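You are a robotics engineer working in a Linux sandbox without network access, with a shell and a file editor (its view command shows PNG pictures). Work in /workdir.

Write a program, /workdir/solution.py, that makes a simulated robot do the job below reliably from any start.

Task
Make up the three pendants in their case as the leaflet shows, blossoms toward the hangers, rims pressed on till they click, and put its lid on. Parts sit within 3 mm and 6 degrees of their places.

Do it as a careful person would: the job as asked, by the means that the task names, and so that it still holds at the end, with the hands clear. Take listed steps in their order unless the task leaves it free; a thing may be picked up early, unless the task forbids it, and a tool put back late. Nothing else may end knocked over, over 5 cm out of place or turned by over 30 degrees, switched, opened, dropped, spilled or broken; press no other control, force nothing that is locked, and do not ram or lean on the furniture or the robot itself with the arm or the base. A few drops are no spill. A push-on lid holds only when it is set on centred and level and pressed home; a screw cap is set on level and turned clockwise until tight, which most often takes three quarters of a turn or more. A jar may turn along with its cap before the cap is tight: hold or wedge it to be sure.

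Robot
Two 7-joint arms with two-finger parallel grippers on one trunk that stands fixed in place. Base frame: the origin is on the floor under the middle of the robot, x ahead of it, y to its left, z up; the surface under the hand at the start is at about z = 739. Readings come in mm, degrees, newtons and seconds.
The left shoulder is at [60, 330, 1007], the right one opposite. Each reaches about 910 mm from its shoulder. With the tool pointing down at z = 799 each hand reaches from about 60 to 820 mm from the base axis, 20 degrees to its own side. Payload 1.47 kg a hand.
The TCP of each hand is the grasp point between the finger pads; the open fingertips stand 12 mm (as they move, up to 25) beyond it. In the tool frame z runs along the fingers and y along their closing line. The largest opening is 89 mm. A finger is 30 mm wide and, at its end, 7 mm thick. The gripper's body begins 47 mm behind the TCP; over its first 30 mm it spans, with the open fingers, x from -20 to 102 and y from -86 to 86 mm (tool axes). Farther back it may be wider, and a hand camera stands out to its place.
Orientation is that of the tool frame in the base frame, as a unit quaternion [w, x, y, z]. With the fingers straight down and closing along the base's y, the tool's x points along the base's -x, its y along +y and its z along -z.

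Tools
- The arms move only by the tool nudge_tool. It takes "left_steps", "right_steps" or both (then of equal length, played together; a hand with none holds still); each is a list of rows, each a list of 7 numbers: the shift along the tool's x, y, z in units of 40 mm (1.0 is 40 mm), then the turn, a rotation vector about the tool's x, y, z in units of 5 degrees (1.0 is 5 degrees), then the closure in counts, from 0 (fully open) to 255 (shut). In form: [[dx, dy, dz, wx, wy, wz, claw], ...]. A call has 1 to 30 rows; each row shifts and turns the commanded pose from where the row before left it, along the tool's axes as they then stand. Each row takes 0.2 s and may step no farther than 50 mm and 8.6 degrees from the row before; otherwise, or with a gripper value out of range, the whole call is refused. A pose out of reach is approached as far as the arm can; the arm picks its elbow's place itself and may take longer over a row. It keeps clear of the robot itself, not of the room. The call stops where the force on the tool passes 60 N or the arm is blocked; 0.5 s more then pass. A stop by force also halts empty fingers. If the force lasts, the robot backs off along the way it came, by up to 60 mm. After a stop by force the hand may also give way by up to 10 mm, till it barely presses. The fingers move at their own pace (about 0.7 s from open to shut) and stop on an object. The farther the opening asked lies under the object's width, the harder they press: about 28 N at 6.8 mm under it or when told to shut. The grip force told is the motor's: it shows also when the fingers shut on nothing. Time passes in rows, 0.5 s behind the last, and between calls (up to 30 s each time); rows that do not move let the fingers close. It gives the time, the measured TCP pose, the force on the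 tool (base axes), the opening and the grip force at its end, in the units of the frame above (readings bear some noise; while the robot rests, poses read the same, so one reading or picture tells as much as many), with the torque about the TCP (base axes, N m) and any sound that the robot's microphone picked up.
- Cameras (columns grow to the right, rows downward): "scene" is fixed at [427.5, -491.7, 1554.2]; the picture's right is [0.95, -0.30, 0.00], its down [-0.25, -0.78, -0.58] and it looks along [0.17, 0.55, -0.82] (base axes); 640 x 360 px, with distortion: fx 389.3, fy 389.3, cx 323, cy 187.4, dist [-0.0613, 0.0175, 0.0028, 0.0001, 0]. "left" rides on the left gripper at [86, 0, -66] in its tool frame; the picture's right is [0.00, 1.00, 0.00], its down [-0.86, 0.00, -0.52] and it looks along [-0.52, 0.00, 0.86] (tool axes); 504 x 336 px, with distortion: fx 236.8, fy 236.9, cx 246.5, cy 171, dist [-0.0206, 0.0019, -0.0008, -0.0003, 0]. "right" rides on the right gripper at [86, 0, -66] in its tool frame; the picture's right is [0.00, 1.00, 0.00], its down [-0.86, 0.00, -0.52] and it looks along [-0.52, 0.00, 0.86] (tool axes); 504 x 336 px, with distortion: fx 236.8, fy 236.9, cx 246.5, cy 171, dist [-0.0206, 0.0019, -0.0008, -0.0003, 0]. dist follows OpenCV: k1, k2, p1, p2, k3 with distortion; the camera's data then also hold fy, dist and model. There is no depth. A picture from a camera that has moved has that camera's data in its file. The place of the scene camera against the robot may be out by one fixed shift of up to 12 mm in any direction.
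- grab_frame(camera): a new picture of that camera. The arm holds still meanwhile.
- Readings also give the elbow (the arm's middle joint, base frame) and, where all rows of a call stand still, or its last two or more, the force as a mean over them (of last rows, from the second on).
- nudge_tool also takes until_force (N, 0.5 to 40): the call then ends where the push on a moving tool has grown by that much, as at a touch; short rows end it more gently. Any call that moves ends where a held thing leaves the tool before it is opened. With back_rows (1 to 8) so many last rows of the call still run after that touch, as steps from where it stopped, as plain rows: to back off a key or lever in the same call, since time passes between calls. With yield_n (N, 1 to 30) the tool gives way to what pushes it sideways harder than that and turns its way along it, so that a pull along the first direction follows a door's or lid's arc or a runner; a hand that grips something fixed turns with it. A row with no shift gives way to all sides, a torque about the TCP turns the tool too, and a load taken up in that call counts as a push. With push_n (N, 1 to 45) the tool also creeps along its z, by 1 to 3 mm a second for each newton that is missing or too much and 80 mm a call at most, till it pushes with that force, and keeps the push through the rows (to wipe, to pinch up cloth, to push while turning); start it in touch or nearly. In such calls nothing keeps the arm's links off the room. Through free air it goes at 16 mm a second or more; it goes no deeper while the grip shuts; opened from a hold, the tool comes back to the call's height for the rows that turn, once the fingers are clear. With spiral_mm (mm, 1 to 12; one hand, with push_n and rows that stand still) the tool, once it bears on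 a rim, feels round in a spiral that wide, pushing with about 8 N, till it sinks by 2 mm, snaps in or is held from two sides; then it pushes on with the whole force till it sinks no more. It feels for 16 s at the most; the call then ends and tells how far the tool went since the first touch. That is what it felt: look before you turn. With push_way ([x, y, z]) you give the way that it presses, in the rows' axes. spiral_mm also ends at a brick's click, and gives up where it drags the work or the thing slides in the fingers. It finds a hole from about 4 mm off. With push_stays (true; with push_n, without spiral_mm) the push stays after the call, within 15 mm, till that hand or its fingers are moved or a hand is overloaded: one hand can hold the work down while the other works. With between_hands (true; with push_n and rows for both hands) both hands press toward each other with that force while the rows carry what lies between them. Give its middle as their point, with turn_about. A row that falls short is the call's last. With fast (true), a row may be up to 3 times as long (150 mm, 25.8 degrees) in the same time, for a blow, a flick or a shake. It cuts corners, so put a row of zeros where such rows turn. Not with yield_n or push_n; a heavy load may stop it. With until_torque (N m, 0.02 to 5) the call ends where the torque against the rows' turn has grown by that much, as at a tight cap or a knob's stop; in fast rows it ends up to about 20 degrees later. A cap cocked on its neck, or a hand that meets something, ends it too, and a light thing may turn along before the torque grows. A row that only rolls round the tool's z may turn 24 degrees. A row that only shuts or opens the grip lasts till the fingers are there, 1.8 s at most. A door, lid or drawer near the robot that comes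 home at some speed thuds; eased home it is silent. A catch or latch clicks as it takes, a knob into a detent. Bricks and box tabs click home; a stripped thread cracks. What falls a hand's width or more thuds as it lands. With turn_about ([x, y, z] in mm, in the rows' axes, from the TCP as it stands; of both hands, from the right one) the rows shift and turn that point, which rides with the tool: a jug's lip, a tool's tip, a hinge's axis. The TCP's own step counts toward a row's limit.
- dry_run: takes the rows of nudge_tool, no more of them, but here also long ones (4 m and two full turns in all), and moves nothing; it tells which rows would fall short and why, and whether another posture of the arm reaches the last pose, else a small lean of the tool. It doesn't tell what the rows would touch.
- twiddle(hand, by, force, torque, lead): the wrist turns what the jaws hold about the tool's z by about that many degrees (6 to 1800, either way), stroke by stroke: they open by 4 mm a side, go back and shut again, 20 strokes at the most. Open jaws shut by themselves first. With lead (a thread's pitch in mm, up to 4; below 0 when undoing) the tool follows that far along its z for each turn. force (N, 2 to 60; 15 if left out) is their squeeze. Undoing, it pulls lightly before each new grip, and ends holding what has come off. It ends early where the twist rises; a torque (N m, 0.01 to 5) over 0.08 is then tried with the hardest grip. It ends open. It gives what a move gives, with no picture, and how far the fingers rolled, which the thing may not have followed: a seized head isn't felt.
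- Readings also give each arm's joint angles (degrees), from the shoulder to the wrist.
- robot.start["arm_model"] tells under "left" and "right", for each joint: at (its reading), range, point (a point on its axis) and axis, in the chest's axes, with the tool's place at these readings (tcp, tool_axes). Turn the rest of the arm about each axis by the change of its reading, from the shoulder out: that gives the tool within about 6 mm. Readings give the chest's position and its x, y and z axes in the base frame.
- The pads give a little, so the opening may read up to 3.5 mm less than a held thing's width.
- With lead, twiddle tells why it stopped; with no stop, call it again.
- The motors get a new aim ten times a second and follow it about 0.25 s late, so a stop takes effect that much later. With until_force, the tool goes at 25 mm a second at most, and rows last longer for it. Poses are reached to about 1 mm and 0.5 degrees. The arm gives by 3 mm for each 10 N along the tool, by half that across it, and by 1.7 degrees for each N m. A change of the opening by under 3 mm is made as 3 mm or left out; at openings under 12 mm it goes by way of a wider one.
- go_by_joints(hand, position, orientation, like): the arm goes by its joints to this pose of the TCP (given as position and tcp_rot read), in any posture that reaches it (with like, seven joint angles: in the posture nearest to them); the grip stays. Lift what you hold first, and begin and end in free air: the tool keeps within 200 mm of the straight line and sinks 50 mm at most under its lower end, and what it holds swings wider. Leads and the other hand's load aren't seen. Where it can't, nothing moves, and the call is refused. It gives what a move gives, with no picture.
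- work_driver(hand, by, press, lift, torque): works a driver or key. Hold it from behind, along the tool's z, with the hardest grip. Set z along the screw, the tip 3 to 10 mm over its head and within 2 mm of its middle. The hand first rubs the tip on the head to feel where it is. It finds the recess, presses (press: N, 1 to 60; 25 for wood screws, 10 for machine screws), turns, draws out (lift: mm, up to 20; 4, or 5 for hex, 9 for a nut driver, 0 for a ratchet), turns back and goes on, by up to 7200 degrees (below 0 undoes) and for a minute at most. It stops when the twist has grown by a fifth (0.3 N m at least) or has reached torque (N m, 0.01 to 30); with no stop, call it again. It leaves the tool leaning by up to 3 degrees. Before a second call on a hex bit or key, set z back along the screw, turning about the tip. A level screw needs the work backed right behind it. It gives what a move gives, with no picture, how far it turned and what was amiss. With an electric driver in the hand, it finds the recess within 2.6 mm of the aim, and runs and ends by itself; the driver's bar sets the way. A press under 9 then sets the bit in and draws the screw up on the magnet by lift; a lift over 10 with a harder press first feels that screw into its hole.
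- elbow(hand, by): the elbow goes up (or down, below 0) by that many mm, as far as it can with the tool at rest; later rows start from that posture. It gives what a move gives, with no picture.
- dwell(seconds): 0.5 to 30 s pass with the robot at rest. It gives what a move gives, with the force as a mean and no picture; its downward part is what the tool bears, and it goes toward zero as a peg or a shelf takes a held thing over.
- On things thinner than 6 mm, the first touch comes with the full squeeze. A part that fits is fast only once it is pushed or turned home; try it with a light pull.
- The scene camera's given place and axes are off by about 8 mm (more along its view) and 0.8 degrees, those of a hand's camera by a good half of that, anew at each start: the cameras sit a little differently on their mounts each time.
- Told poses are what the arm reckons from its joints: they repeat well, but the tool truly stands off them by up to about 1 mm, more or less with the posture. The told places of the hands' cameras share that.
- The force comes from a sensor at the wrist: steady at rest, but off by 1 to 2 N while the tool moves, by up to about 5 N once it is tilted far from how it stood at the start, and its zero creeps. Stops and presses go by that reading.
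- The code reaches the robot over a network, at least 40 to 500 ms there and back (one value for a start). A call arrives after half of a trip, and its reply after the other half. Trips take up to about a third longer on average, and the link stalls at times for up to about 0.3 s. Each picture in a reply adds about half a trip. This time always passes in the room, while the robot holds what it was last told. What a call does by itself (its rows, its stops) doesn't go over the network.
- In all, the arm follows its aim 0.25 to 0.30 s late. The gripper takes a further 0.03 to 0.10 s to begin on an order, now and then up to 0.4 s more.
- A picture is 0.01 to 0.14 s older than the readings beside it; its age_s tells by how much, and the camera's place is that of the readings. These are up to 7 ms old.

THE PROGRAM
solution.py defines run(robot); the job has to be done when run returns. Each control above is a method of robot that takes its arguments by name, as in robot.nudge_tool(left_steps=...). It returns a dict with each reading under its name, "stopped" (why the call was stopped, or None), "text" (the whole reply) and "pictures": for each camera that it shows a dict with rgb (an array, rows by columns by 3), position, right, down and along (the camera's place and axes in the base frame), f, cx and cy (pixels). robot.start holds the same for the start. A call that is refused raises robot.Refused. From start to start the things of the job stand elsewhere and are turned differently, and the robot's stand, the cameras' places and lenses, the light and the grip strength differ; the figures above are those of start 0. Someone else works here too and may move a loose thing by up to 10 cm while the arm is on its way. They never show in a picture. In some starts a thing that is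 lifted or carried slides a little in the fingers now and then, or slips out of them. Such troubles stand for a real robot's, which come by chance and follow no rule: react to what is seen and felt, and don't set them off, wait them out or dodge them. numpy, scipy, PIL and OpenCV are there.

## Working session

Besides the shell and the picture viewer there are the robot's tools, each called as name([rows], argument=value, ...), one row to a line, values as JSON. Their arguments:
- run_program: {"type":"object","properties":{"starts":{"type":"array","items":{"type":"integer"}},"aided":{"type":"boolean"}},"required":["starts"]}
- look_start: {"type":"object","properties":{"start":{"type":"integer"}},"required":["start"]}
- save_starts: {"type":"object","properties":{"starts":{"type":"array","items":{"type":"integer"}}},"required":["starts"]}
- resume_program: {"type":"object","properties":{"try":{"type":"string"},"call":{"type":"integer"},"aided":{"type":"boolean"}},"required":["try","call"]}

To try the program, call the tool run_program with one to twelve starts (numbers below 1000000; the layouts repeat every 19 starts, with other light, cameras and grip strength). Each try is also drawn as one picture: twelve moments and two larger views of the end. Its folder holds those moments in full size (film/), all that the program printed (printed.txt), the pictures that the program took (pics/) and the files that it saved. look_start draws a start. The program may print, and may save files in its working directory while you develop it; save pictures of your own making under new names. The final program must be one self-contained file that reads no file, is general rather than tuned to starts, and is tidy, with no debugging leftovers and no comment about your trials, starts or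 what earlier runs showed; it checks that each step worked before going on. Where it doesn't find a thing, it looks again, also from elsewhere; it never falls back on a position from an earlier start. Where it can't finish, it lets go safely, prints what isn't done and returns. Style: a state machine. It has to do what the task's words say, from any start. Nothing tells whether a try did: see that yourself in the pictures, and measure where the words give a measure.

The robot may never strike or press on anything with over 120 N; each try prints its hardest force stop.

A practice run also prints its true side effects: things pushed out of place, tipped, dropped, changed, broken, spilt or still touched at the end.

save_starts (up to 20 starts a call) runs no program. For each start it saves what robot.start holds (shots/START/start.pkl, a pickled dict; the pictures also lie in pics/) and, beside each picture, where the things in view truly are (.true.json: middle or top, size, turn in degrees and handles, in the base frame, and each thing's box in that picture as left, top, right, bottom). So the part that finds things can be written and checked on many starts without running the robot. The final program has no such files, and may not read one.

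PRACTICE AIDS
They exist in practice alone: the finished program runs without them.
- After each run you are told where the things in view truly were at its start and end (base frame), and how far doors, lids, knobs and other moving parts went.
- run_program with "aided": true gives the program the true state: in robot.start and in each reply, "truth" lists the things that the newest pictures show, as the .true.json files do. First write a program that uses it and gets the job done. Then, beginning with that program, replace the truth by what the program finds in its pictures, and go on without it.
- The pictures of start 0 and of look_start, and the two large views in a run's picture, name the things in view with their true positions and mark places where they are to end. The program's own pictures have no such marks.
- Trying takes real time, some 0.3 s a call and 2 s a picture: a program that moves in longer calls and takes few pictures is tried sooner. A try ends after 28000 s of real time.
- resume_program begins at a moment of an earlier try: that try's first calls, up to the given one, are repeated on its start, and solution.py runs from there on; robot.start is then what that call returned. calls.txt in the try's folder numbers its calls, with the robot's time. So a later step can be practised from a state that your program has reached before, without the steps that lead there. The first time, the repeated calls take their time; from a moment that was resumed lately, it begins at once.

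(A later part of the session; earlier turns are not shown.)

```bash
cd /workdir/dev; wc -l p1.py p2.py p3.py p4.py dbg.py; ls ../runs | tail -20; cat p4.py
```

```text
  719 p1.py
  178 p2.py
  407 p3.py
  446 p4.py
   88 dbg.py
 1838 total
013_start13
013_start15
014_start11
014_start12
014_start16
014_start17
015_start11
015_start16
015_start2
015_start6
016_start7
016_start9
017_start7
017_start9
018_start39
018_start43
018_start46
018_start48
018_start52
018_start56


# --------------------------------------------------------- the state machine

class State(enum.Enum):
    SURVEY = enum.auto()
    CALIBRATE = enum.auto()
    FIND = enum.auto()
    CHOOSE = enum.auto()
    LOOK = enum.auto()
    PICK = enum.auto()
    SET_DOWN = enum.auto()
    TURN_OVER = enum.auto()
    AIM = enum.auto()
    INSERT = enum.auto()
    PRESS = enum.auto()
    CHECK = enum.auto()
    RECOVER = enum.auto()
    HUNT = enum.auto()
    FINISH = enum.auto()
    END = enum.auto()


class Job:
    """Each state is a method of that name, which gives the next state or raises a Setback."""
    MOST_SETBACKS, MOST_ROUNDS = 24, 120
    LOOK_OPENING = 66.0
    # Where the TCP stands for the survey: x, and y toward the arm's own side.
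    SURVEY = ((370, 340), (540, 340), (710, 340), (710, 110), (540, 110), (370, 110))
    # Views for the calibration: wrist roll, pitch, and the case's middle in the tool frame.
    CALIBRATION = ((0, 0, (20, 0, 130)), (0, 0, (10, 45, 72)), (0, 0, (10, -45, 72)),
                   (0, 28, (0, 0, 100)), (60, 0, (25, 0, 72)), (120, 0, (25, 0, 72)),
                   (120, -22, (10, 0, 80)), (-60, 20, (10, 0, 100)), (-120, 0, (25, 0, 72)),
                   (-120, -22, (10, 0, 80)))
    # How far over its seat a thing first meets what it goes into.
    ENTRY = {"setting": 4.0, "glass": 4.8, "rim": 4.2, "lid": 6.6}
    # How far over its seat a thing may stand in the fingers once it has gone in.
    PROUD = {"setting": 2.0, "glass": 3.2, "rim": 2.9, "lid": 3.0}

    def __init__(self, robot):
        self.robot, readings = robot, dict(robot.start)
        self.arms = [Arm(robot, name, readings) for name in ("left", "right")]
        self.table = Table(739.0)
        self.planner = Planner(self.table, self.arms)
        self.sightings = {arm: [] for arm in self.arms}
        self.calibrated = self.surveyed = False
        self.views, self.setbacks, self.random = [], [], np.random.default_rng(0)
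        self.rounds = self.vain_hunts = 0
        self.arm = self.thing = self.plan = self.held = self.goal = None

    def run(self):
        state = State.SURVEY
        while state is not State.END:
            try:
                state = getattr(self, state.name.lower())()
            except (Setback, self.robot.Refused) as setback:
                print(f"{state.name.lower()}: {setback}")
                self.setbacks.append(setback)
                hopeless = state is State.FINISH or len(self.setbacks) > self.MOST_SETBACKS + 3
                state = State.END if hopeless else State.RECOVER
        undone = [str(thing) for thing in self.table.things if not thing.done]
        print("Not done: " + ", ".join(undone) if undone else "The pendants are made up and the lid is on.")

    # ---- moves that several states use

    def park(self, arm):
        """Up, and out of the other arm's way."""
        place = np.array([330, 470 * arm.side, self.table.z + 240])
        if length(arm.pose.p - place) > 20:
            arm.claw = arm.counts(self.LOOK_OPENING)
            if arm.pose.p[2] < self.table.z + 180:
                arm.move(arm.in_reach(arm.aim.at_z(self.table.z + 190)), leeway=60.0)
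            arm.swing(Pose.tool(place, arm.outward(place)))

    def take_turn(self, arm):
        for other in self.arms:
            if other is not arm or arm.contorted:
                self.park(other)
        self.arm = arm

    def travel(self, goal):
        """Up, across and down again, no higher than what lies between demands."""
        table, arm, options = self.table, self.arm, []
        points = hand_points(arm.opening if self.held else max(arm.opening, self.LOOK_OPENING))
        if self.held:
            points = np.r_[points, table.body(self.thing, self.held)]
        footprint = cKDTree(np.r_[arm.aim(points), goal(points)][:, :2])
        for height in (20, 45, 60, 115, 160):
            ends = [arm.in_reach(pose.raised(max(table.z + height - pose(points)[:, 2].min(), 0)))
                    for pose in (arm.aim, goal)]
            swept = np.vstack([pose(points) for pose in arm.line(*ends, 12.0)])
            risk = (table.crowding(swept, [self.thing] if self.held else [])
                    + table.hazard(swept[footprint.query(swept[:, :2])[0] > 20]))
            options.append((-risk - height / 40, ends))
        arm.move(*best(options)[1], goal, step=30.0 if self.held else 45.0, leeway=20.0)

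    def lookout(self, tool, point, height):
        """A pose over tool, with the fingertips this high, from which the camera looks down on a point."""
        pose = tool.raised(height - lowest_tip(tool, self.LOOK_OPENING))
        off = at_height((point - pose([86, 0, -66]))[:2], 0)
        return self.arm.in_reach(pose.moved(off * max(1 - 52 / length(off), 0)))

    def look_from(self, *poses):
        self.arm.move(*map(self.arm.in_reach, poses), leeway=50.0)
        return self.arm.look()

    def refind_case(self, views, hidden_by=()):
        """Bring the case's pose up to date from close views; tells whether they show it."""
        table = self.table
        edges, hidden = scaled(case_edges(), table.scale), table.placed_bodies() + list(hidden_by)
        found = []
        for radius, step, turns in ((10, 1.0, np.arange(-5, 5.1)), (104, 1.6, (0,))):
            _, pose = search(edges, table.case.at_z(table.z), views, radius, step, turns, hidden_by)
            score, pose = fit(edges, pose, views, (3, 0.5, 0, 2), hidden_by=hidden)
            found.append((score - 0.08 * len(found), pose))
        score, pose = best(found)
        if score > 0.27:
            table.case = pose
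        return score > 0.27

    def refind_held(self, view):
        """Measure how the thing sits in the fingers: it slides down them more readily than sideways."""
        thing, table, expected, found = self.thing, self.table, view.tool @ self.held, []
        for slid in np.arange(0, 8, 1.5):
            score, pose = table.locate(thing, expected.raised(-slid), [view], 1.4, (1, 0.3, 0.5, 6),
                                       seated=thing is table.lid)
            found.append((score - 0.015 * slid - 0.04 * length((pose.p - expected.p)[:2]) ** 2, score, pose))
        _, score, pose = best(found)
        if score < 0.2:
            raise Setback(f"the {thing} does not sit right in the fingers")
        self.held = view.tool.inverse @ pose

    def close_fingers(self, tool, tries):
        """At this pose. If they slide over the thing, try lower; if they catch what it lies in, higher."""
        arm, width = self.arm, self.plan.width
        for _ in range(tries):
            arm.move(tool)
            arm.grip(0)
            excess = arm.opening - width
            if abs(excess) < 2.5:
                return
            arm.grip(width + Planner.SPARE_OPENING)
            tool = tool.moved(self.thing.pose.R[:, 2] * np.sign(excess))
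        raise Setback(f"the fingers did not close on the {self.thing}")

    def release(self):
        arm, self.held = self.arm, None
        arm.grip(arm.opening + 8)
        arm.lift(24)

    def needs_pressing(self):
        """Whether the thing is a rim that has not been heard to click yet."""
        for arm in self.arms:
            self.thing.clicked |= "snap" in arm.heard
            arm.heard = ""
        return self.thing.kind == "rim" and not self.thing.clicked

    def accept(self):
        """The thing has been seen in its seat: it is done, unless it has yet to click."""
        self.thing.last = Pose(self.thing.pose.p)
        self.thing.done = not self.needs_pressing()
        return State.CHOOSE if self.thing.done else State.PRESS

    # ---- states

    def survey(self):
        """Pictures of the whole table, each time from slightly different places."""
        shift = at_height(self.random.uniform(-25, 25, 2), 0) * bool(self.setbacks)
        self.views = []
        for arm in self.arms:
            self.take_turn(arm)
            self.park(arm)
            arm.claw = arm.counts(0)
            for x, y in self.SURVEY:
                place = np.array([x, y * arm.side, self.table.z + 175]) + shift
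                self.views.append(self.look_from(Pose.tool(place, 180, 15)))
        if not self.table.find_case(self.views):
            raise Missing("the case was not found")
        return State.FIND if self.calibrated else State.CALIBRATE

    def calibrate(self):
        """See the case from all round with each camera; that also gives table height and scale."""
        table = self.table
        for arm in [arm for arm in self.arms[::-1] if not self.sightings[arm]]:
            self.take_turn(arm)
            arm.claw = arm.counts(0)
            series, middle = [], table.case([0, 0, FELT_TOP])
            for roll, pitch, where in self.CALIBRATION:
                pose = Pose.tool(middle, arm.outward(middle) + roll * arm.side, pitch)
                pose = pose @ Pose(np.negative(where))
                view = self.look_from(*([] if series else [pose.at_z(table.z + 175)]), pose)
                score, pose = sight_case(table.case, view, 100)
                if score < 0.3 or length((pose.p - table.case.p)[:2]) > 28:
                    raise Missing("the case is not where it was")
                series.append((view, pose))
            self.sightings[arm] = series
        table.z, table.scale, error = calibrate(list(self.sightings.values()))
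        if error > 1.0:
            self.sightings = {arm: [] for arm in self.arms}
            raise Missing("the views of the case disagree")
        self.calibrated = True
        view, _ = self.sightings[self.arm][-2]
        table.case = table.case.at_z(table.z)
        self.refind_case([view])
        return State.FIND

    def find(self):
        self.table.find_things(self.views)
        self.surveyed = True
        return State.CHOOSE

    def choose(self):
        """First what has gone astray, then the next thing in the leaflet's order."""
        waiting = [thing for thing in self.table.things if not thing.done]
        self.rounds += 1
        if not waiting or len(self.setbacks) >= self.MOST_SETBACKS or self.rounds > self.MOST_ROUNDS:
            return State.FINISH
        if not self.surveyed:
            return State.SURVEY
        astray = [t for t in waiting if t.last and not (t.pose and self.table.lies_flat(t.pose))]
        ready = astray or [t for t in waiting if t.kind == waiting[0].kind and t.pose]
        if not ready:
            raise Missing(f"the {waiting[0]} was not found")
        self.thing = ready[len(self.setbacks) // 3 % len(ready)]
        if not self.thing.pose:
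            return State.HUNT
        self.plan = self.planner.choose(self.thing)
        return State.LOOK

    def look(self):
        """A close look at the thing, from over its grip."""
        table, thing, plan = self.table, self.thing, self.plan
        self.take_turn(plan.arm)
        self.arm.claw = self.arm.counts(self.LOOK_OPENING)
        top = table.body(thing, thing.pose)[:, 2].max()
        height = max(table.z + 55, top + (55 if thing is table.lid else 25))
        over = self.lookout(thing.pose @ plan.grip, thing.pose.p, height)
        if plan.turn_over:
            self.park(self.arm)
            with suppress(self.robot.Refused):
                self.arm.swing(over.at_z(table.z + 190))
        self.travel(over)
        view, expected = self.arm.look(), thing.pose
        if not table.lies_flat(expected):
            score, pose = table.locate(thing, expected, [view], 2.1, (1.5, 0, 0, 2), thing is table.lid)
        elif thing is table.lid or thing.overturned:
            score, pose = table.locate(thing, expected, [view], 6.3, (3, 0.3, 0, 4))
        else:
            readings = table.identify(expected.p, [view], 4.8)
            score, pose = readings[table.parts.index(thing)]
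            rival, seen, its_pose = best((s, part, p) for part, (s, p) in zip(table.parts, readings)
                                         if part is thing or not part.last)
            if seen is not thing and rival > 0.3 and not thing.last:
                thing.pose, seen.pose = seen.pose, its_pose
                return State.CHOOSE
            _, pose = table.locate(thing, pose, [view], 0.7, (1, 0.3, 0, 6))
        if score < (0.28 if table.lies_flat(expected) else 0.18):
            raise Setback(f"the {thing} is not where it was")
        if thing.kind in ("rim", "lid"):
            turn = (expected.inverse @ pose).yaw
            pose = pose.turned(wrap(turn, thing.period or 1e-6) - turn)
        thing.pose = pose
        return State.PICK if abs(wrap(pose.yaw - expected.yaw)) < 15 else State.CHOOSE

    def pick(self):
        """On the bare table the height is found by touch, elsewhere the pictures tell it."""
        table, thing, plan, arm = self.table, self.thing, self.plan, self.arm
        tool, opening = thing.pose @ plan.grip, plan.width + Planner.SPARE_OPENING
        up, thing.last = thing.pose.R[:, 2], thing.pose
        spare = lowest_tip(plan.grip, opening) - self.planner.floor(thing, plan.grip)
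        arm.claw = arm.counts(opening)
        over = tool.moved(up * ((KNOB_TOP - LID_TOP if thing is table.lid else thing.top) + 4.5 - spare))
        arm.move(over.at_z(max(arm.aim.p[2] - 15, over.p[2])), over, step=20.0)
        flat = table.lies_flat(thing.pose)
        touched = arm.touch(tool.raised(-spare - 3.5) if flat else tool)
        error = (arm.pose.p - tool.p) @ up + spare * flat
        if error > 3.5:
            raise Setback(f"the fingers met something over the {thing}")
        self.close_fingers(tool.moved(up * (error if flat else (error + 1) * touched)), 1 if flat else 3)
        self.held = arm.pose.inverse @ thing.pose
        self.held = self.held.moved([0, -self.held.p[1], 0])
        arm.move(arm.aim.moved(up * 6), arm.aim.moved(up * 6).raised(14), step=8.0)
        if plan.spot:
            return State.TURN_OVER if plan.turn_over else State.SET_DOWN
        self.refind_held(arm.look())
        return State.AIM

    def set_down(self):
        """Leave the thing on the table, where it can be taken with a better grip."""
        table, thing, arm, tool = self.table, self.thing, self.arm, self.plan.spot @ self.held.inverse
        self.travel(tool.raised(20))
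        arm.move(tool.raised(12), step=10.0)
        arm.touch(tool.raised(-4))
        thing.last = table.on_table(arm.pose @ self.held)
        thing.pose = thing.last if table.lies_flat(thing.pose) and not thing.overturned else None
        self.release()
        return State.CHOOSE

    def turn_over(self):
        """Stand an overturned part on its edge, take it anew, and lay it down on its other face."""
        table, thing, plan, arm = self.table, self.thing, self.plan, self.arm
        hand, yaw = Pose(-self.held([0, 0, thing.top - 4])), arm.aim.yaw
        radius = thing.outline.width(plan.grip.yaw) * table.scale / 2
        pitches = Planner.LOW_PITCH - np.arange(0, 91, 6)

        def tool(height, pitch):
            return Pose.tool(thing.pose.p + [0, 0, height], yaw, pitch) @ hand
        arm.move(*[tool(radius + 10, pitch) for pitch in pitches])
        arm.touch(tool(radius - 4, pitches[-1]), 2.5)
        arm.grip(arm.opening + 6)
        arm.move(*[tool(radius + 2, pitch) for pitch in pitches[::-1]], tool(radius - 2, pitches[0]))
        arm.grip(0)
        if abs(arm.opening - plan.width) > 6:
            raise Slip(f"the {thing} did not stay on its edge")
        arm.move(*[tool(radius + 8, pitch) for pitch in pitches[:-2]])
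        arm.touch(tool(0, pitches[-3]))
        thing.pose = None
        self.release()
        return State.CHOOSE

    def aim(self):
        """Carry the thing to beside its seat, and see both in one picture."""
        table, thing, arm = self.table, self.thing, self.arm
        for _ in range(3):
            seat = table.seat(thing)
            tool = seat.turned(self.plan.turn) @ self.held.inverse
            hover = tool.raised(table.z + FELT_TOP + 32 - seat.p[2])
            off = at_height((seat.p - hover([86, 0, -66]))[:2], 0)
            if thing is table.lid:
                way = rotation(z=hover.yaw) @ [1, 0, 0]
                self.travel(arm.in_reach(hover.moved(way * 85)))
            else:
                self.travel(arm.in_reach(hover.moved(off * (1 - 40 / length(off)))))
            view = arm.look()
            self.refind_held(view)
            hidden = [table.body(thing, view.tool @ self.held)]
            if not self.refind_case([view], hidden):
                raise Missing("the case is not where it was")
            if length(table.seat(thing).p - seat.p) < 10:
                break
        self.goal = table.seat(thing)
        if thing.kind in ("glass", "rim"):
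            setting = table.parts[list(SHAPES).index(thing.form)]
            edges = table.edges(setting, seated=True)
            _, pose = fit(edges, table.seat(setting), [view], (1, 0.1, 0, 2), (1.5, 1, 1), hidden)
            if length(pose.p - table.seat(setting).p) < 2:
                self.goal = Pose(pose.at_z(self.goal.p[2]).p, (pose if thing.period else self.goal).R)
        return State.INSERT

    def insert(self):
        """Lower the thing by feel; if it lands on an edge, feel round until it goes in."""
        thing, arm = self.thing, self.arm
        tool = self.goal.turned(self.plan.turn) @ self.held.inverse
        over = tool.raised(self.ENTRY[thing.kind] + 3)
        arm.move(over.at_z(arm.aim.p[2]), over.raised(4), over, step=15.0)
        arm.touch(tool.raised(-4))
        arm.press(8)
        stuck = arm.pose.p[2] > tool.p[2] + self.PROUD[thing.kind]
        if stuck:
            arm.feel_round()
        elif self.needs_pressing() or thing.kind == "lid":
            arm.press(25 if thing.kind == "rim" else 15)
        thing.last = self.goal
        self.release()
        return State.PRESS if self.needs_pressing() and not stuck else State.CHECK

    def press(self):
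        """Press a rim home with both fingertips, the second time more briskly."""
        table, thing, plan = self.table, self.thing, self.plan
        self.take_turn(plan.arm)
        arm, opening = self.arm, plan.width - 10
        tool = Pose.tool(thing.last([0, 0, thing.top * table.scale + fingertip(opening)]),
                         (table.seat(thing).turned(plan.turn) @ plan.grip).yaw)
        arm.claw = arm.counts(opening)
        for step in (2.0, 5.0):
            arm.move(tool.raised(max(arm.aim.p[2] - tool.p[2], 10)), tool.raised(7), step=10.0)
            arm.touch(tool.raised(-4))
            arm.press(40, step)
            arm.lift(20)
            if not self.needs_pressing():
                return State.CHECK
        raise Setback(f"the {thing} did not click")

    def check(self):
        """See from two sides that the thing sits in its place."""
        table, thing, arm = self.table, self.thing, self.arm
        arm.claw = arm.counts(self.LOOK_OPENING)
        middle = self.lookout(arm.aim, thing.last.p, table.z + (95 if thing is table.lid else 62))
        views = [self.look_from(middle @ Pose([0, side, 0])) for side in (-32, 32)]
        if thing is not table.lid:
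            self.refind_case(views, [table.body(thing, thing.last)])
        seat = table.seat(thing).turned(self.plan.turn)
        score, thing.pose = table.locate(thing, seat, views, 2.8, (2, 2, 3, 8), seated=True)
        if score < 0.3 or not table.in_seat(thing, thing.pose):
            raise Setback(f"the {thing} does not seem to sit in its place")
        return self.accept()

    def recover(self):
        """Get clear. What is still held goes back on the table, what is not has to be looked for."""
        arm, thing, setback = self.arm, self.thing, self.setbacks[-1]
        if isinstance(setback, Missing) or not (thing and thing.last):
            self.surveyed = False
        if self.held:
            thing.last = arm.pose @ self.held
            if arm.opening > 8 and not isinstance(setback, Slip):
                if not self.plan.spot:
                    self.plan.spot = thing.pose
                    arm.lift(24)
                    return State.SET_DOWN
                arm.touch(arm.aim.raised(self.table.z - thing.last.p[2]))
        if thing and not thing.done:
            thing.pose = None
        self.release()
        return State.CHOOSE

    def hunt(self):
        """Look from all round at the place where a thing was lost."""
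        table, thing = self.table, self.thing
        around = thing.last.moved(at_height(self.random.uniform(-35, 35, 2), 0) * min(self.vain_hunts, 3))
        place = around.p
        self.take_turn(min(self.arms, key=lambda arm: length(arm.shoulder - place) - 60 * (arm is self.arm)))
        arm, views = self.arm, []
        arm.claw = arm.counts(self.LOOK_OPENING)
        tall = thing is table.lid or table.clutter.query(place[:2])[0] < 110
        for roll in np.array([-105, -35, 35, 105]) * np.copysign(1, -arm.roll(arm.aim)):
            tool = Pose.tool(place, arm.outward(place) + roll + self.random.uniform(-10, 10), 12)
            self.travel(self.lookout(tool, place, table.z + (110 if tall else 70)))
            views.append(arm.look())
        if table.gap(place, table.case, PLINTH, np.inf) < 30:
            self.refind_case(views)
        score, pose, overturned = table.hunt(thing, around, views, self.random)
        if score < (0.3 if self.vain_hunts else 0.38):
            self.vain_hunts += 1
            raise Missing(f"the {thing} is not where it was lost")
        self.vain_hunts = 0
        thing.pose, thing.overturned = table.settled(thing, pose), overturned
        return self.accept() if table.in_seat(thing, pose) and not overturned else State.CHOOSE

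    def finish(self):
        for arm in self.arms:
            self.park(arm)
        return State.END


def run(robot):
    Job(robot).run()
```

```bash
cd /workdir/dev; cat p3.py
```

```text
# ----------------------------------------------------------------- the table

@dataclass(eq=False)
class Thing:
    """A part or the lid. pose is None while it is not known where it lies;
    last is where the fingers had it, or went for it, last."""
    kind: str
    form: str = ""
    pose: Pose = None
    last: Pose = None
    overturned: bool = False
    clicked: bool = False
    done: bool = False

    def __str__(self):
        return f"{self.form} {self.kind}".strip()

    @property
    def outline(self):
        return LID if self.kind == "lid" else SHAPES[self.form].grown(BORDER[self.kind])

    @property
    def handle(self):
        """The outline that the fingers take."""
        return KNOB if self.kind == "lid" else self.outline

    @property
    def top(self):
        return {"lid": LID_TOP, "glass": WALL_TOP["glass"] + DOME_RISE}.get(self.kind, 8.6)

    @property
    def wall_bottom(self):
        """An overturned glass rests on its dome."""
        return DOME_RISE if self.overturned and self.kind == "glass" else 0.0

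    @property
    def period(self):
        """The turn after which its outline is the same again; 0 if it always is."""
        return SYMMETRY.get(self.form, 180)

    @property
    def has_heading(self):
        """Whether one can see how it is turned."""
        return self.form != "round" or self.kind == "setting" or self.kind == "glass" and not self.overturned

    def edges(self, seated=False, marks=True):
        """Its edge model; without marks, it is the same after a turn by the period."""
        if self.kind == "lid":
            return lid_edges(not seated)
        shape = SHAPES[self.form]
        rows = [underside_edges(self.kind, shape) if self.overturned else part_edges(self.kind, shape, seated)]
        if marks and self.kind == "setting":
            rows.append(eye_edges(shape, self.overturned))
        elif marks and str(self) == "round glass" and not self.overturned:
            rows.append(rose_edges())
        return np.vstack(rows)


class Table:
    """What is known of the table and the things on it."""
    SEAT = {"setting": FELT_TOP, "glass": FELT_TOP + SETTING_FLOOR, "rim": FELT_TOP + 4.4,
            "lid": PLINTH_TOP + 0.6}

    def __init__(self, z):
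        self.z, self.scale, self.case, self.clutter = z, 1.0, None, None
        self.lid = Thing("lid")
        self.parts = [Thing(kind, form) for kind in ("setting", "glass", "rim") for form in SHAPES]
        self.things = self.parts + [self.lid]

    def seat(self, thing):
        x, y = POCKETS.get(thing.form, (0, 0))
        return self.case @ Pose(np.array([x, y, self.SEAT[thing.kind]]) * self.scale)

    def edges(self, thing, seated=False, marks=True):
        return scaled(thing.edges(seated, marks), self.scale)

    def body(self, thing, pose):
        """Points whose hull encloses the thing."""
        return pose(thing.outline.grown(0.5).prism(0, thing.top) * self.scale)

    def placed_bodies(self):
        return [self.body(part, self.seat(part)) for part in self.parts if part.done]

    def gap(self, points, pose, outline, top=-np.inf):
        """How far points are clear of an upright solid."""
        local = pose.inverse(points) / self.scale
        return np.maximum(outline.distance(local[..., :2]), local[..., 2] - top) * self.scale

    def solids(self, without=()):
        """Pose, outline and height of everything known that stands on the table."""
        def eye(setting):
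            return Pose([0, (setting.outline.b + EYE_OFFSET) * self.scale, 0])
        found = []
        if "case" not in without:
            found += [(self.case, PLINTH, PLINTH_TOP), (self.case, FELT, FELT_TOP)]
            for setting in self.parts[:3]:
                found += [(self.seat(setting), SHAPES[setting.form].grown(MAT_BORDER), FENCE_TOP),
                          (self.seat(setting) @ eye(setting), EYE_HOLE, PIN_TOP)]
        for thing in self.things:
            pose = self.seat(thing) if thing.done else thing.pose
            if pose and thing not in without and not (thing.done and "case" in without):
                found.append((pose, thing.outline, thing.top))
                if thing.kind == "lid":
                    found.append((pose, KNOB.grown(4), KNOB_TOP))
                elif thing.kind == "setting":
                    found.append((pose @ eye(thing), EYE, EYE_TOP))
        return found

    def room(self, places, without=()):
        """How far places on the table are from the nearest known thing."""
        return np.min([self.gap(places, pose, outline, np.inf) for pose, outline, _ in self.solids(without)], 0)

    def on_table(self, pose):
        return Pose.level([*pose.p[:2], self.z], pose.yaw)

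    def lies_flat(self, pose):
        return pose.tilt < 5 and pose.p[2] < self.z + 2.5

    def in_seat(self, thing, pose):
        off = self.seat(thing).inverse @ pose
        turn = wrap(off.yaw, thing.period or 1e-6) if thing.kind in ("rim", "lid") else off.yaw
        high = {"setting": 2.0, "rim": 3.2}.get(thing.kind, 2.7)
        play = 3.5 if str(thing) == "round glass" else 5.0
        return length(off.p[:2]) < 2.5 and -2.0 < off.p[2] < high and abs(turn) < play and off.tilt < 4.5

    def settled(self, thing, pose):
        """The pose, with height and tilt made exact if the thing lies on the table or down in its seat."""
        seat = self.seat(thing)
        if self.in_seat(thing, pose.turned(seat.yaw - pose.yaw)):
            return self.on_table(pose).at_z(seat.p[2])
        return self.on_table(pose) if self.lies_flat(pose) else pose

    def crowding(self, points, without=()):
        """A cost for points that come near a known thing, and more if they enter it."""
        gaps = np.array([self.gap(points, *solid).min() for solid in self.solids(without)])
        return (np.maximum(7 - gaps, 0) ** 2 / 4 + 20 * np.maximum(1 - gaps, 0)).sum()

    def hazard(self, points):
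        """A cost for points that pass low over unknown things."""
        gaps = self.clutter.query(points[points[:, 2] < self.z + 108, :2])[0]
        return 12 * (1 - gaps.min(initial=16) / 16)

    def note_clutter(self, cells):
        cells = at_height(cells, self.z)
        self.clutter = cKDTree(cells[self.room(cells) > 22, :2])

    def nearest_views(self, views, point, count=3):
        seeing = [view for view in views if view.plan(point[None, None], 60.0)[1][0, 0] > 0]
        return sorted(seeing, key=lambda view: length(view.camera.p - point))[:count]

    def read_marks(self, thing, pose, views):
        """How well the flower, eye, beads or groove show that this face of a part has, and the pose
        turned to suit. A face without a mark gets what the other face's mark has to beat."""
        shape, turn = SHAPES.get(thing.form), 0
        if thing.kind == "setting":
            edges = scaled(eye_edges(shape, thing.overturned), self.scale)
            score, turn = read_eye(edges, pose, views, thing.period)
        elif thing.kind == "glass" and not thing.overturned:
            score, turn = read_flower(shape, pose, self.scale, views, thing.period)
        elif thing.kind == "rim" and thing.overturned:
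            score = agreement(scaled(groove_edges(shape), self.scale), pose, views)[0]
        elif thing.kind == "rim":
            beads = pose(bead_points(shape) * self.scale)[None]
            score = np.mean([lookup(view.specks, view.project(beads)) for view in views])
        else:
            score = 0.15
        return score, pose.turned(turn)

    def locate(self, thing, pose, views, radius, slack, seated=False):
        """Search for a thing near a pose and fit it; slack is as for fit."""
        edges, turn = self.edges(thing, seated), slack[3] * thing.has_heading
        step = 0.5 if thing is self.lid else 2.0
        _, pose = search(edges, pose, views, radius, 0.7, np.arange(-turn, turn + 0.1, step))
        return fit(edges, pose, views, (*slack[:3], turn), (1.5, 1, 1))

    def identify(self, place, views, radius):
        """For each part, how well it explains what lies at a place, and its pose if so."""
        parts = [replace(part, overturned=False) for part in self.parts]
        found, shown = [], {"setting": 0.0, "glass": 0.0}
        for part in parts:
            edges = self.edges(part, marks=False)
            _, pose = search(edges, Pose(place), views, radius, 0.8, np.arange(0, part.period or 1, 8))
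            score, pose = fit(edges, pose, views, (3, 0.3, 0, 10 if part.period else 0), (1.5, 1, 1))
            found.append((score, pose))
        for kind in shown:
            i = max((i for i, part in enumerate(parts) if part.kind == kind), key=lambda i: found[i][0])
            shown[kind], pose = self.read_marks(parts[i], found[i][1], views)
            found[i] = found[i][0], pose
        flower, eye = np.clip(shown["glass"] / 0.4, 0, 1), np.clip(shown["setting"] / 0.15 - 0.8, 0, 1)
        trust = {"glass": 0.3 + 0.7 * flower, "setting": (0.8 + 0.3 * eye) * (1 - 0.5 * flower),
                 "rim": (1.2 - 0.4 * eye) * (1 - 0.5 * flower)}
        return [(score * trust[part.kind], pose) for part, (score, pose) in zip(parts, found)]

    def can_lie(self, thing, pose):
        """Whether a thing could lie at this pose: on something, and not inside of it."""
        rings = (0, -6, -12) if thing.kind in ("setting", "glass") else (0, -2)
        xy = np.vstack([thing.outline.grown(d).sample(3.0)[0] for d in rings])

        def gap(height):
            points = pose(at_height(xy, height) * self.scale)
            return min(points[:, 2].min() - self.z - 2,
                       *(self.gap(points, *solid).min() for solid in self.solids([thing])))
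        return gap(0.0) < 3.5 and gap(5.0 + thing.wall_bottom) > -1.5

    def read_face(self, thing, rough, views, flat):
        """Fit a thing with either face up. Gives a score, the pose and whether it lies upside down."""
        is_lid, readings = thing is self.lid, []
        give = (0.3, 0) if flat else (3, 10)
        for overturned in [False] if is_lid else [False, True]:
            face = replace(thing, overturned=overturned)
            pose = self.on_table(rough) if flat else rough @ Pose([0, 0, -face.wall_bottom])
            _, pose = fit(self.edges(face, is_lid, False), pose, views, (3, *give, 10 * bool(face.period)))
            readings.append((*self.read_marks(face, pose, views), face))
        mark, pose, face = best(readings)
        score, pose = fit(self.edges(face, is_lid), pose, views, (1, *give, 5 * face.has_heading), (1.5, 1))
        likely = 0.87 if face.overturned else 0.5 + mark if face.kind == "rim" else 1
        score *= credit(pose.R) * likely * (1.1 if flat else 1)
        self.dbg.append((score, pose, face, [r[0] for r in readings], self.can_lie(face, pose)))
        return score * self.can_lie(face, pose), pose, face.overturned

    def hunt(self, thing, around, views, random):
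        """Search for a thing in any attitude around a pose; gives what read_face gives."""
        edges = self.edges(replace(thing, overturned=False), thing is self.lid, False)
        beads = bead_points(SHAPES[thing.form]) * self.scale if thing.kind == "rim" else np.empty((0, 3))
        poses = roam(edges, beads, self.on_table(around), views, 80, 38, random)
        return best([self.read_face(thing, pose, views, False) for pose in poses]
                    + [self.read_face(thing, pose, views, True) for pose in poses if pose.p[2] < self.z + 8])

    def find_case(self, views):
        """Tells whether the case was found in a survey's views."""
        found = [(0.0, None)]
        for pose in TableMap(views, self.z).cases():
            outline = pose(FELT.prism(FELT_TOP, FELT_TOP))[None]
            seeing = sorted(views, key=lambda view: -view.plan(outline, 62.0)[1].sum())[:2]
            for turn in (0, 180):
                fits = [sight_case(pose.turned(turn), view, 40) for view in seeing]
                found.append((np.mean([score for score, _ in fits]), best(fits)[1]))
        score, pose = best(found)
        if score > 0.35:
            self.case = self.on_table(pose)
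        return score > 0.35

    def find_things(self, views):
        """Find the lid and the parts that lie on the bare table in a survey's views."""
        chart, found = TableMap(views, self.z), [(0.25, None)]
        for pose in chart.lids():
            near = self.nearest_views(views, pose.p)
            if near and length(pose.p - self.case.p) > 60:
                edges = self.edges(self.lid)
                _, pose = search(edges, pose, near, 12, 1.5, np.arange(-5, 5.1, 1))
                found.append(fit(edges, pose, near, (5, 0.5, 0, 3)))
        self.lid.pose = best(found)[1]
        loose, readings = [i for i, part in enumerate(self.parts) if not part.done], []
        places = [place for place in chart.rings() if self.gap(place, self.case, PLINTH, np.inf) > 8]
        for place in places[:len(loose) + 6 if loose else 0]:
            near = self.nearest_views(views, place)
            if near:
                readings.append(self.identify(place, near, 6.4))
        for i in loose:
            self.parts[i].pose = None
        scores = np.array([[reading[i][0] for i in loose] for reading in readings])
        for row, column in zip(*linear_sum_assignment(-scores.reshape(len(readings), len(loose)))):
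            part = self.parts[loose[column]]
            if scores[row, column] > (0.45 if part.last else 0.25):
                part.pose = readings[row][loose[column]][1]
        self.note_clutter(chart.clutter())
        for part in self.parts:
            if part.pose and part.last and not part.done:  # it may have fallen on its other face
                part.pose, part.last = None, part.pose


# ------------------------------------------------------------------ planning

@dataclass
class Plan:
    """grip is the tool's pose in the thing's frame. The thing goes to its seat, turned by
    turn, or, if spot is given, first to that pose on the table, or is turned over there."""
    arm: Arm
    grip: Pose
    width: float
    turn: float = 0.0
    spot: Pose = None
    turn_over: bool = False


class Planner:
    """Chooses the arm and the grip."""
    SPARE_OPENING = 9.0
    LOW_PITCH = 60
    PITCHES = (0, -10, 10, -18, 18, 25, 32, 39, 45)

    def __init__(self, table, arms):
        self.table, self.arms = table, arms

    def floor(self, thing, grip):
        """How high over the thing's underside the open fingers come to rest."""
        over_eye = thing.kind == "setting" and abs(wrap(grip.yaw, 180)) < 60
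        return (LID_TOP if thing.kind == "lid" else EYE_TOP * over_eye) * self.table.scale

    def grips(self, thing, pitches, heights, any_side):
        """Ways to hold a thing: a cost, the tool's pose in its frame, and the width between the pads.

        heights: how far over its underside the fingers' lowest corner may stand.
        """
        across = thing.kind == "setting" or thing.form == "oval"
        step = 90 if across or thing.form == "square" else 15
        for yaw in range(90, 450, 180 if across and not any_side else step):
            width = thing.handle.width(yaw + 90) * self.table.scale
            eye_hidden = str(thing) == "round setting" and yaw == 90 and not any_side
            price = 30 * eye_hidden + 4 * across * (abs(wrap(yaw, 180)) < 70)
            for pitch in pitches:
                grip = Pose.tool([0, 0, 0], yaw, pitch)
                edge = np.interp(abs(pitch), [0, 10, 25, 45], [0, 6, 11.5, 15])
                middle = grip([-np.sign(pitch) * edge, 0, fingertip(width)])
                grip = grip.moved(at_height(-middle[:2], -lowest_tip(grip, width)))
                lowest = self.floor(thing, grip) + (2.5 if thing.kind == "lid" else 0.6)
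                for height in {max(height, lowest) for height in heights}:
                    yield price + abs(pitch) / 8 + (height - lowest) ** 2 / 2 * any_side, grip.raised(height), width

    def cost(self, arm, tool, width, without):
        """What speaks against standing at this pose with the fingers around a thing."""
        overreach, roll = max(arm.overreach(tool), arm.overreach(tool.raised(50))), abs(arm.roll(tool))
        if overreach > 0 or roll > 160:
            return np.inf
        points = tool(hand_points(width + self.SPARE_OPENING))
        heights = points[:, 2] - self.table.z
        low = 5 * max(20 - heights[48:].min(), 0) + 30 * max(-0.5 - heights.min(), 0)
        points = np.r_[points, tool(hand_points(width)[:48:6])]
        return (max(overreach + 30, 0) / 10 + roll / 100 + max(roll - 120, 0) / 8 + low + tool.tilt / 20
                + self.table.crowding(points, without) + self.table.hazard(points))

    def picks(self, thing, pose, grips):
        """The plans for taking a thing at this pose, with their costs, cheapest first."""
        found = [(price + self.cost(arm, pose @ grip, width, [thing]), Plan(arm, grip, width))
                 for price, grip, width in grips for arm in self.arms]
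        return sorted((entry for entry in found if entry[0] < np.inf), key=lambda entry: entry[0])

    def righting(self, thing, pose):
        """The cheapest way to turn a part over where it lies.

        The arm needs it well out and straight ahead of the hand; a setting's eye has to swing upward.
        """
        found = [(-np.inf, None)]
        for _, grip, width in self.grips(thing, [self.LOW_PITCH], [0.8], thing.kind != "setting"):
            first = pose @ grip
            second = Pose.tool(pose.p + [0, 0, 19], first.yaw, self.LOW_PITCH - 90) @ Pose([12, 0, -21])
            for arm in self.arms:
                aside = abs(wrap(first.yaw - arm.outward(pose.p)))
                far_out = length((pose.p - arm.shoulder)[:2]) > 500 + aside * 1.5
                if far_out and aside < 45 and (thing.kind != "setting" or grip.yaw > 0):
                    cost = aside / 10 + sum(self.cost(arm, tool, width, [thing]) for tool in (first, second))
                    found.append((-cost, Plan(arm, grip, width, spot=pose, turn_over=True)))
        score, plan = best(found)
        return -score, plan

    def direct(self, thing, pose):
        """The cheapest way from this pose straight to the seat, with its cost."""
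        if thing.overturned:
            return self.righting(thing, pose)
        turns = range(0, 360, thing.period or 30) if thing.kind in ("rim", "lid") else [0]
        grips = self.grips(thing, self.PITCHES if thing.kind == "lid" else [0], [FENCE_TOP + 0.2], False)
        seat, found = self.table.seat(thing), [(-np.inf, None)]
        for cost, plan in self.picks(thing, pose, grips):
            if cost < -best(found)[0]:
                found += [(-cost - self.cost(plan.arm, seat.turned(t) @ plan.grip, plan.width, [thing, "case"]),
                           Plan(plan.arm, plan.grip, plan.width, t)) for t in turns]
        score, plan = best(found)
        return -score, plan

    def free_spots(self, thing):
        """Places on the bare table, with nothing unknown between them and the case, and their costs."""
        table = self.table
        spots = at_height(grid(np.arange(380, 720, 25), np.arange(-300, 301, 25)), table.z).reshape(-1, 3)
        ways = np.linspace(table.case.p, spots, 20)[..., :2]
        room = np.minimum(table.room(spots, [thing]), table.clutter.query(ways)[0].min(0)) - thing.outline.a
        costs = np.maximum(45 - room, 0) / 4 + 3 * np.maximum(12 - room, 0) + length(spots - thing.pose.p) / 60
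        return [(costs[i], spots[i]) for i in np.argsort(costs)[:100]]

    def fetch(self, thing):
        """The cheapest way to a spot on the table from which the thing can go on."""
        heights = [0.8] if self.table.lies_flat(thing.pose) else [1.5, 3.3, 5.2]
        picks = self.picks(thing, thing.pose, self.grips(thing, self.PITCHES, heights, True))
        found = [(-np.inf, None)]
        for (cost, plan), (price, place) in product(picks[:1], self.free_spots(thing)):
            for roll in (0, -35, 35, -70, 70, -105, 105, -140, 140):
                spot = Pose.level(place, plan.arm.outward(place) + roll - plan.grip.yaw)
                total = cost + price
                if total + 3 < -best(found)[0]:
                    total += self.cost(plan.arm, spot @ plan.grip, plan.width, [thing])
                if total + 3 < -best(found)[0]:
                    total += min(self.direct(thing, spot)[0], 100 - abs(roll) / 10)
                    found.append((-total, Plan(plan.arm, plan.grip, plan.width, spot=spot)))
        score, plan = best(found)
        return -score, plan

    def choose(self, thing):
        """What does not lie flat and handy on the table is first put there."""
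        cost, plan = self.direct(thing, thing.pose) if self.table.lies_flat(thing.pose) else (np.inf, None)
        if cost > 20:
            other_cost, other = self.fetch(thing)
            if other_cost + 12 < cost:
                plan = other
        if plan is None:
            raise Setback(f"the {thing} is out of reach")
        return plan
```

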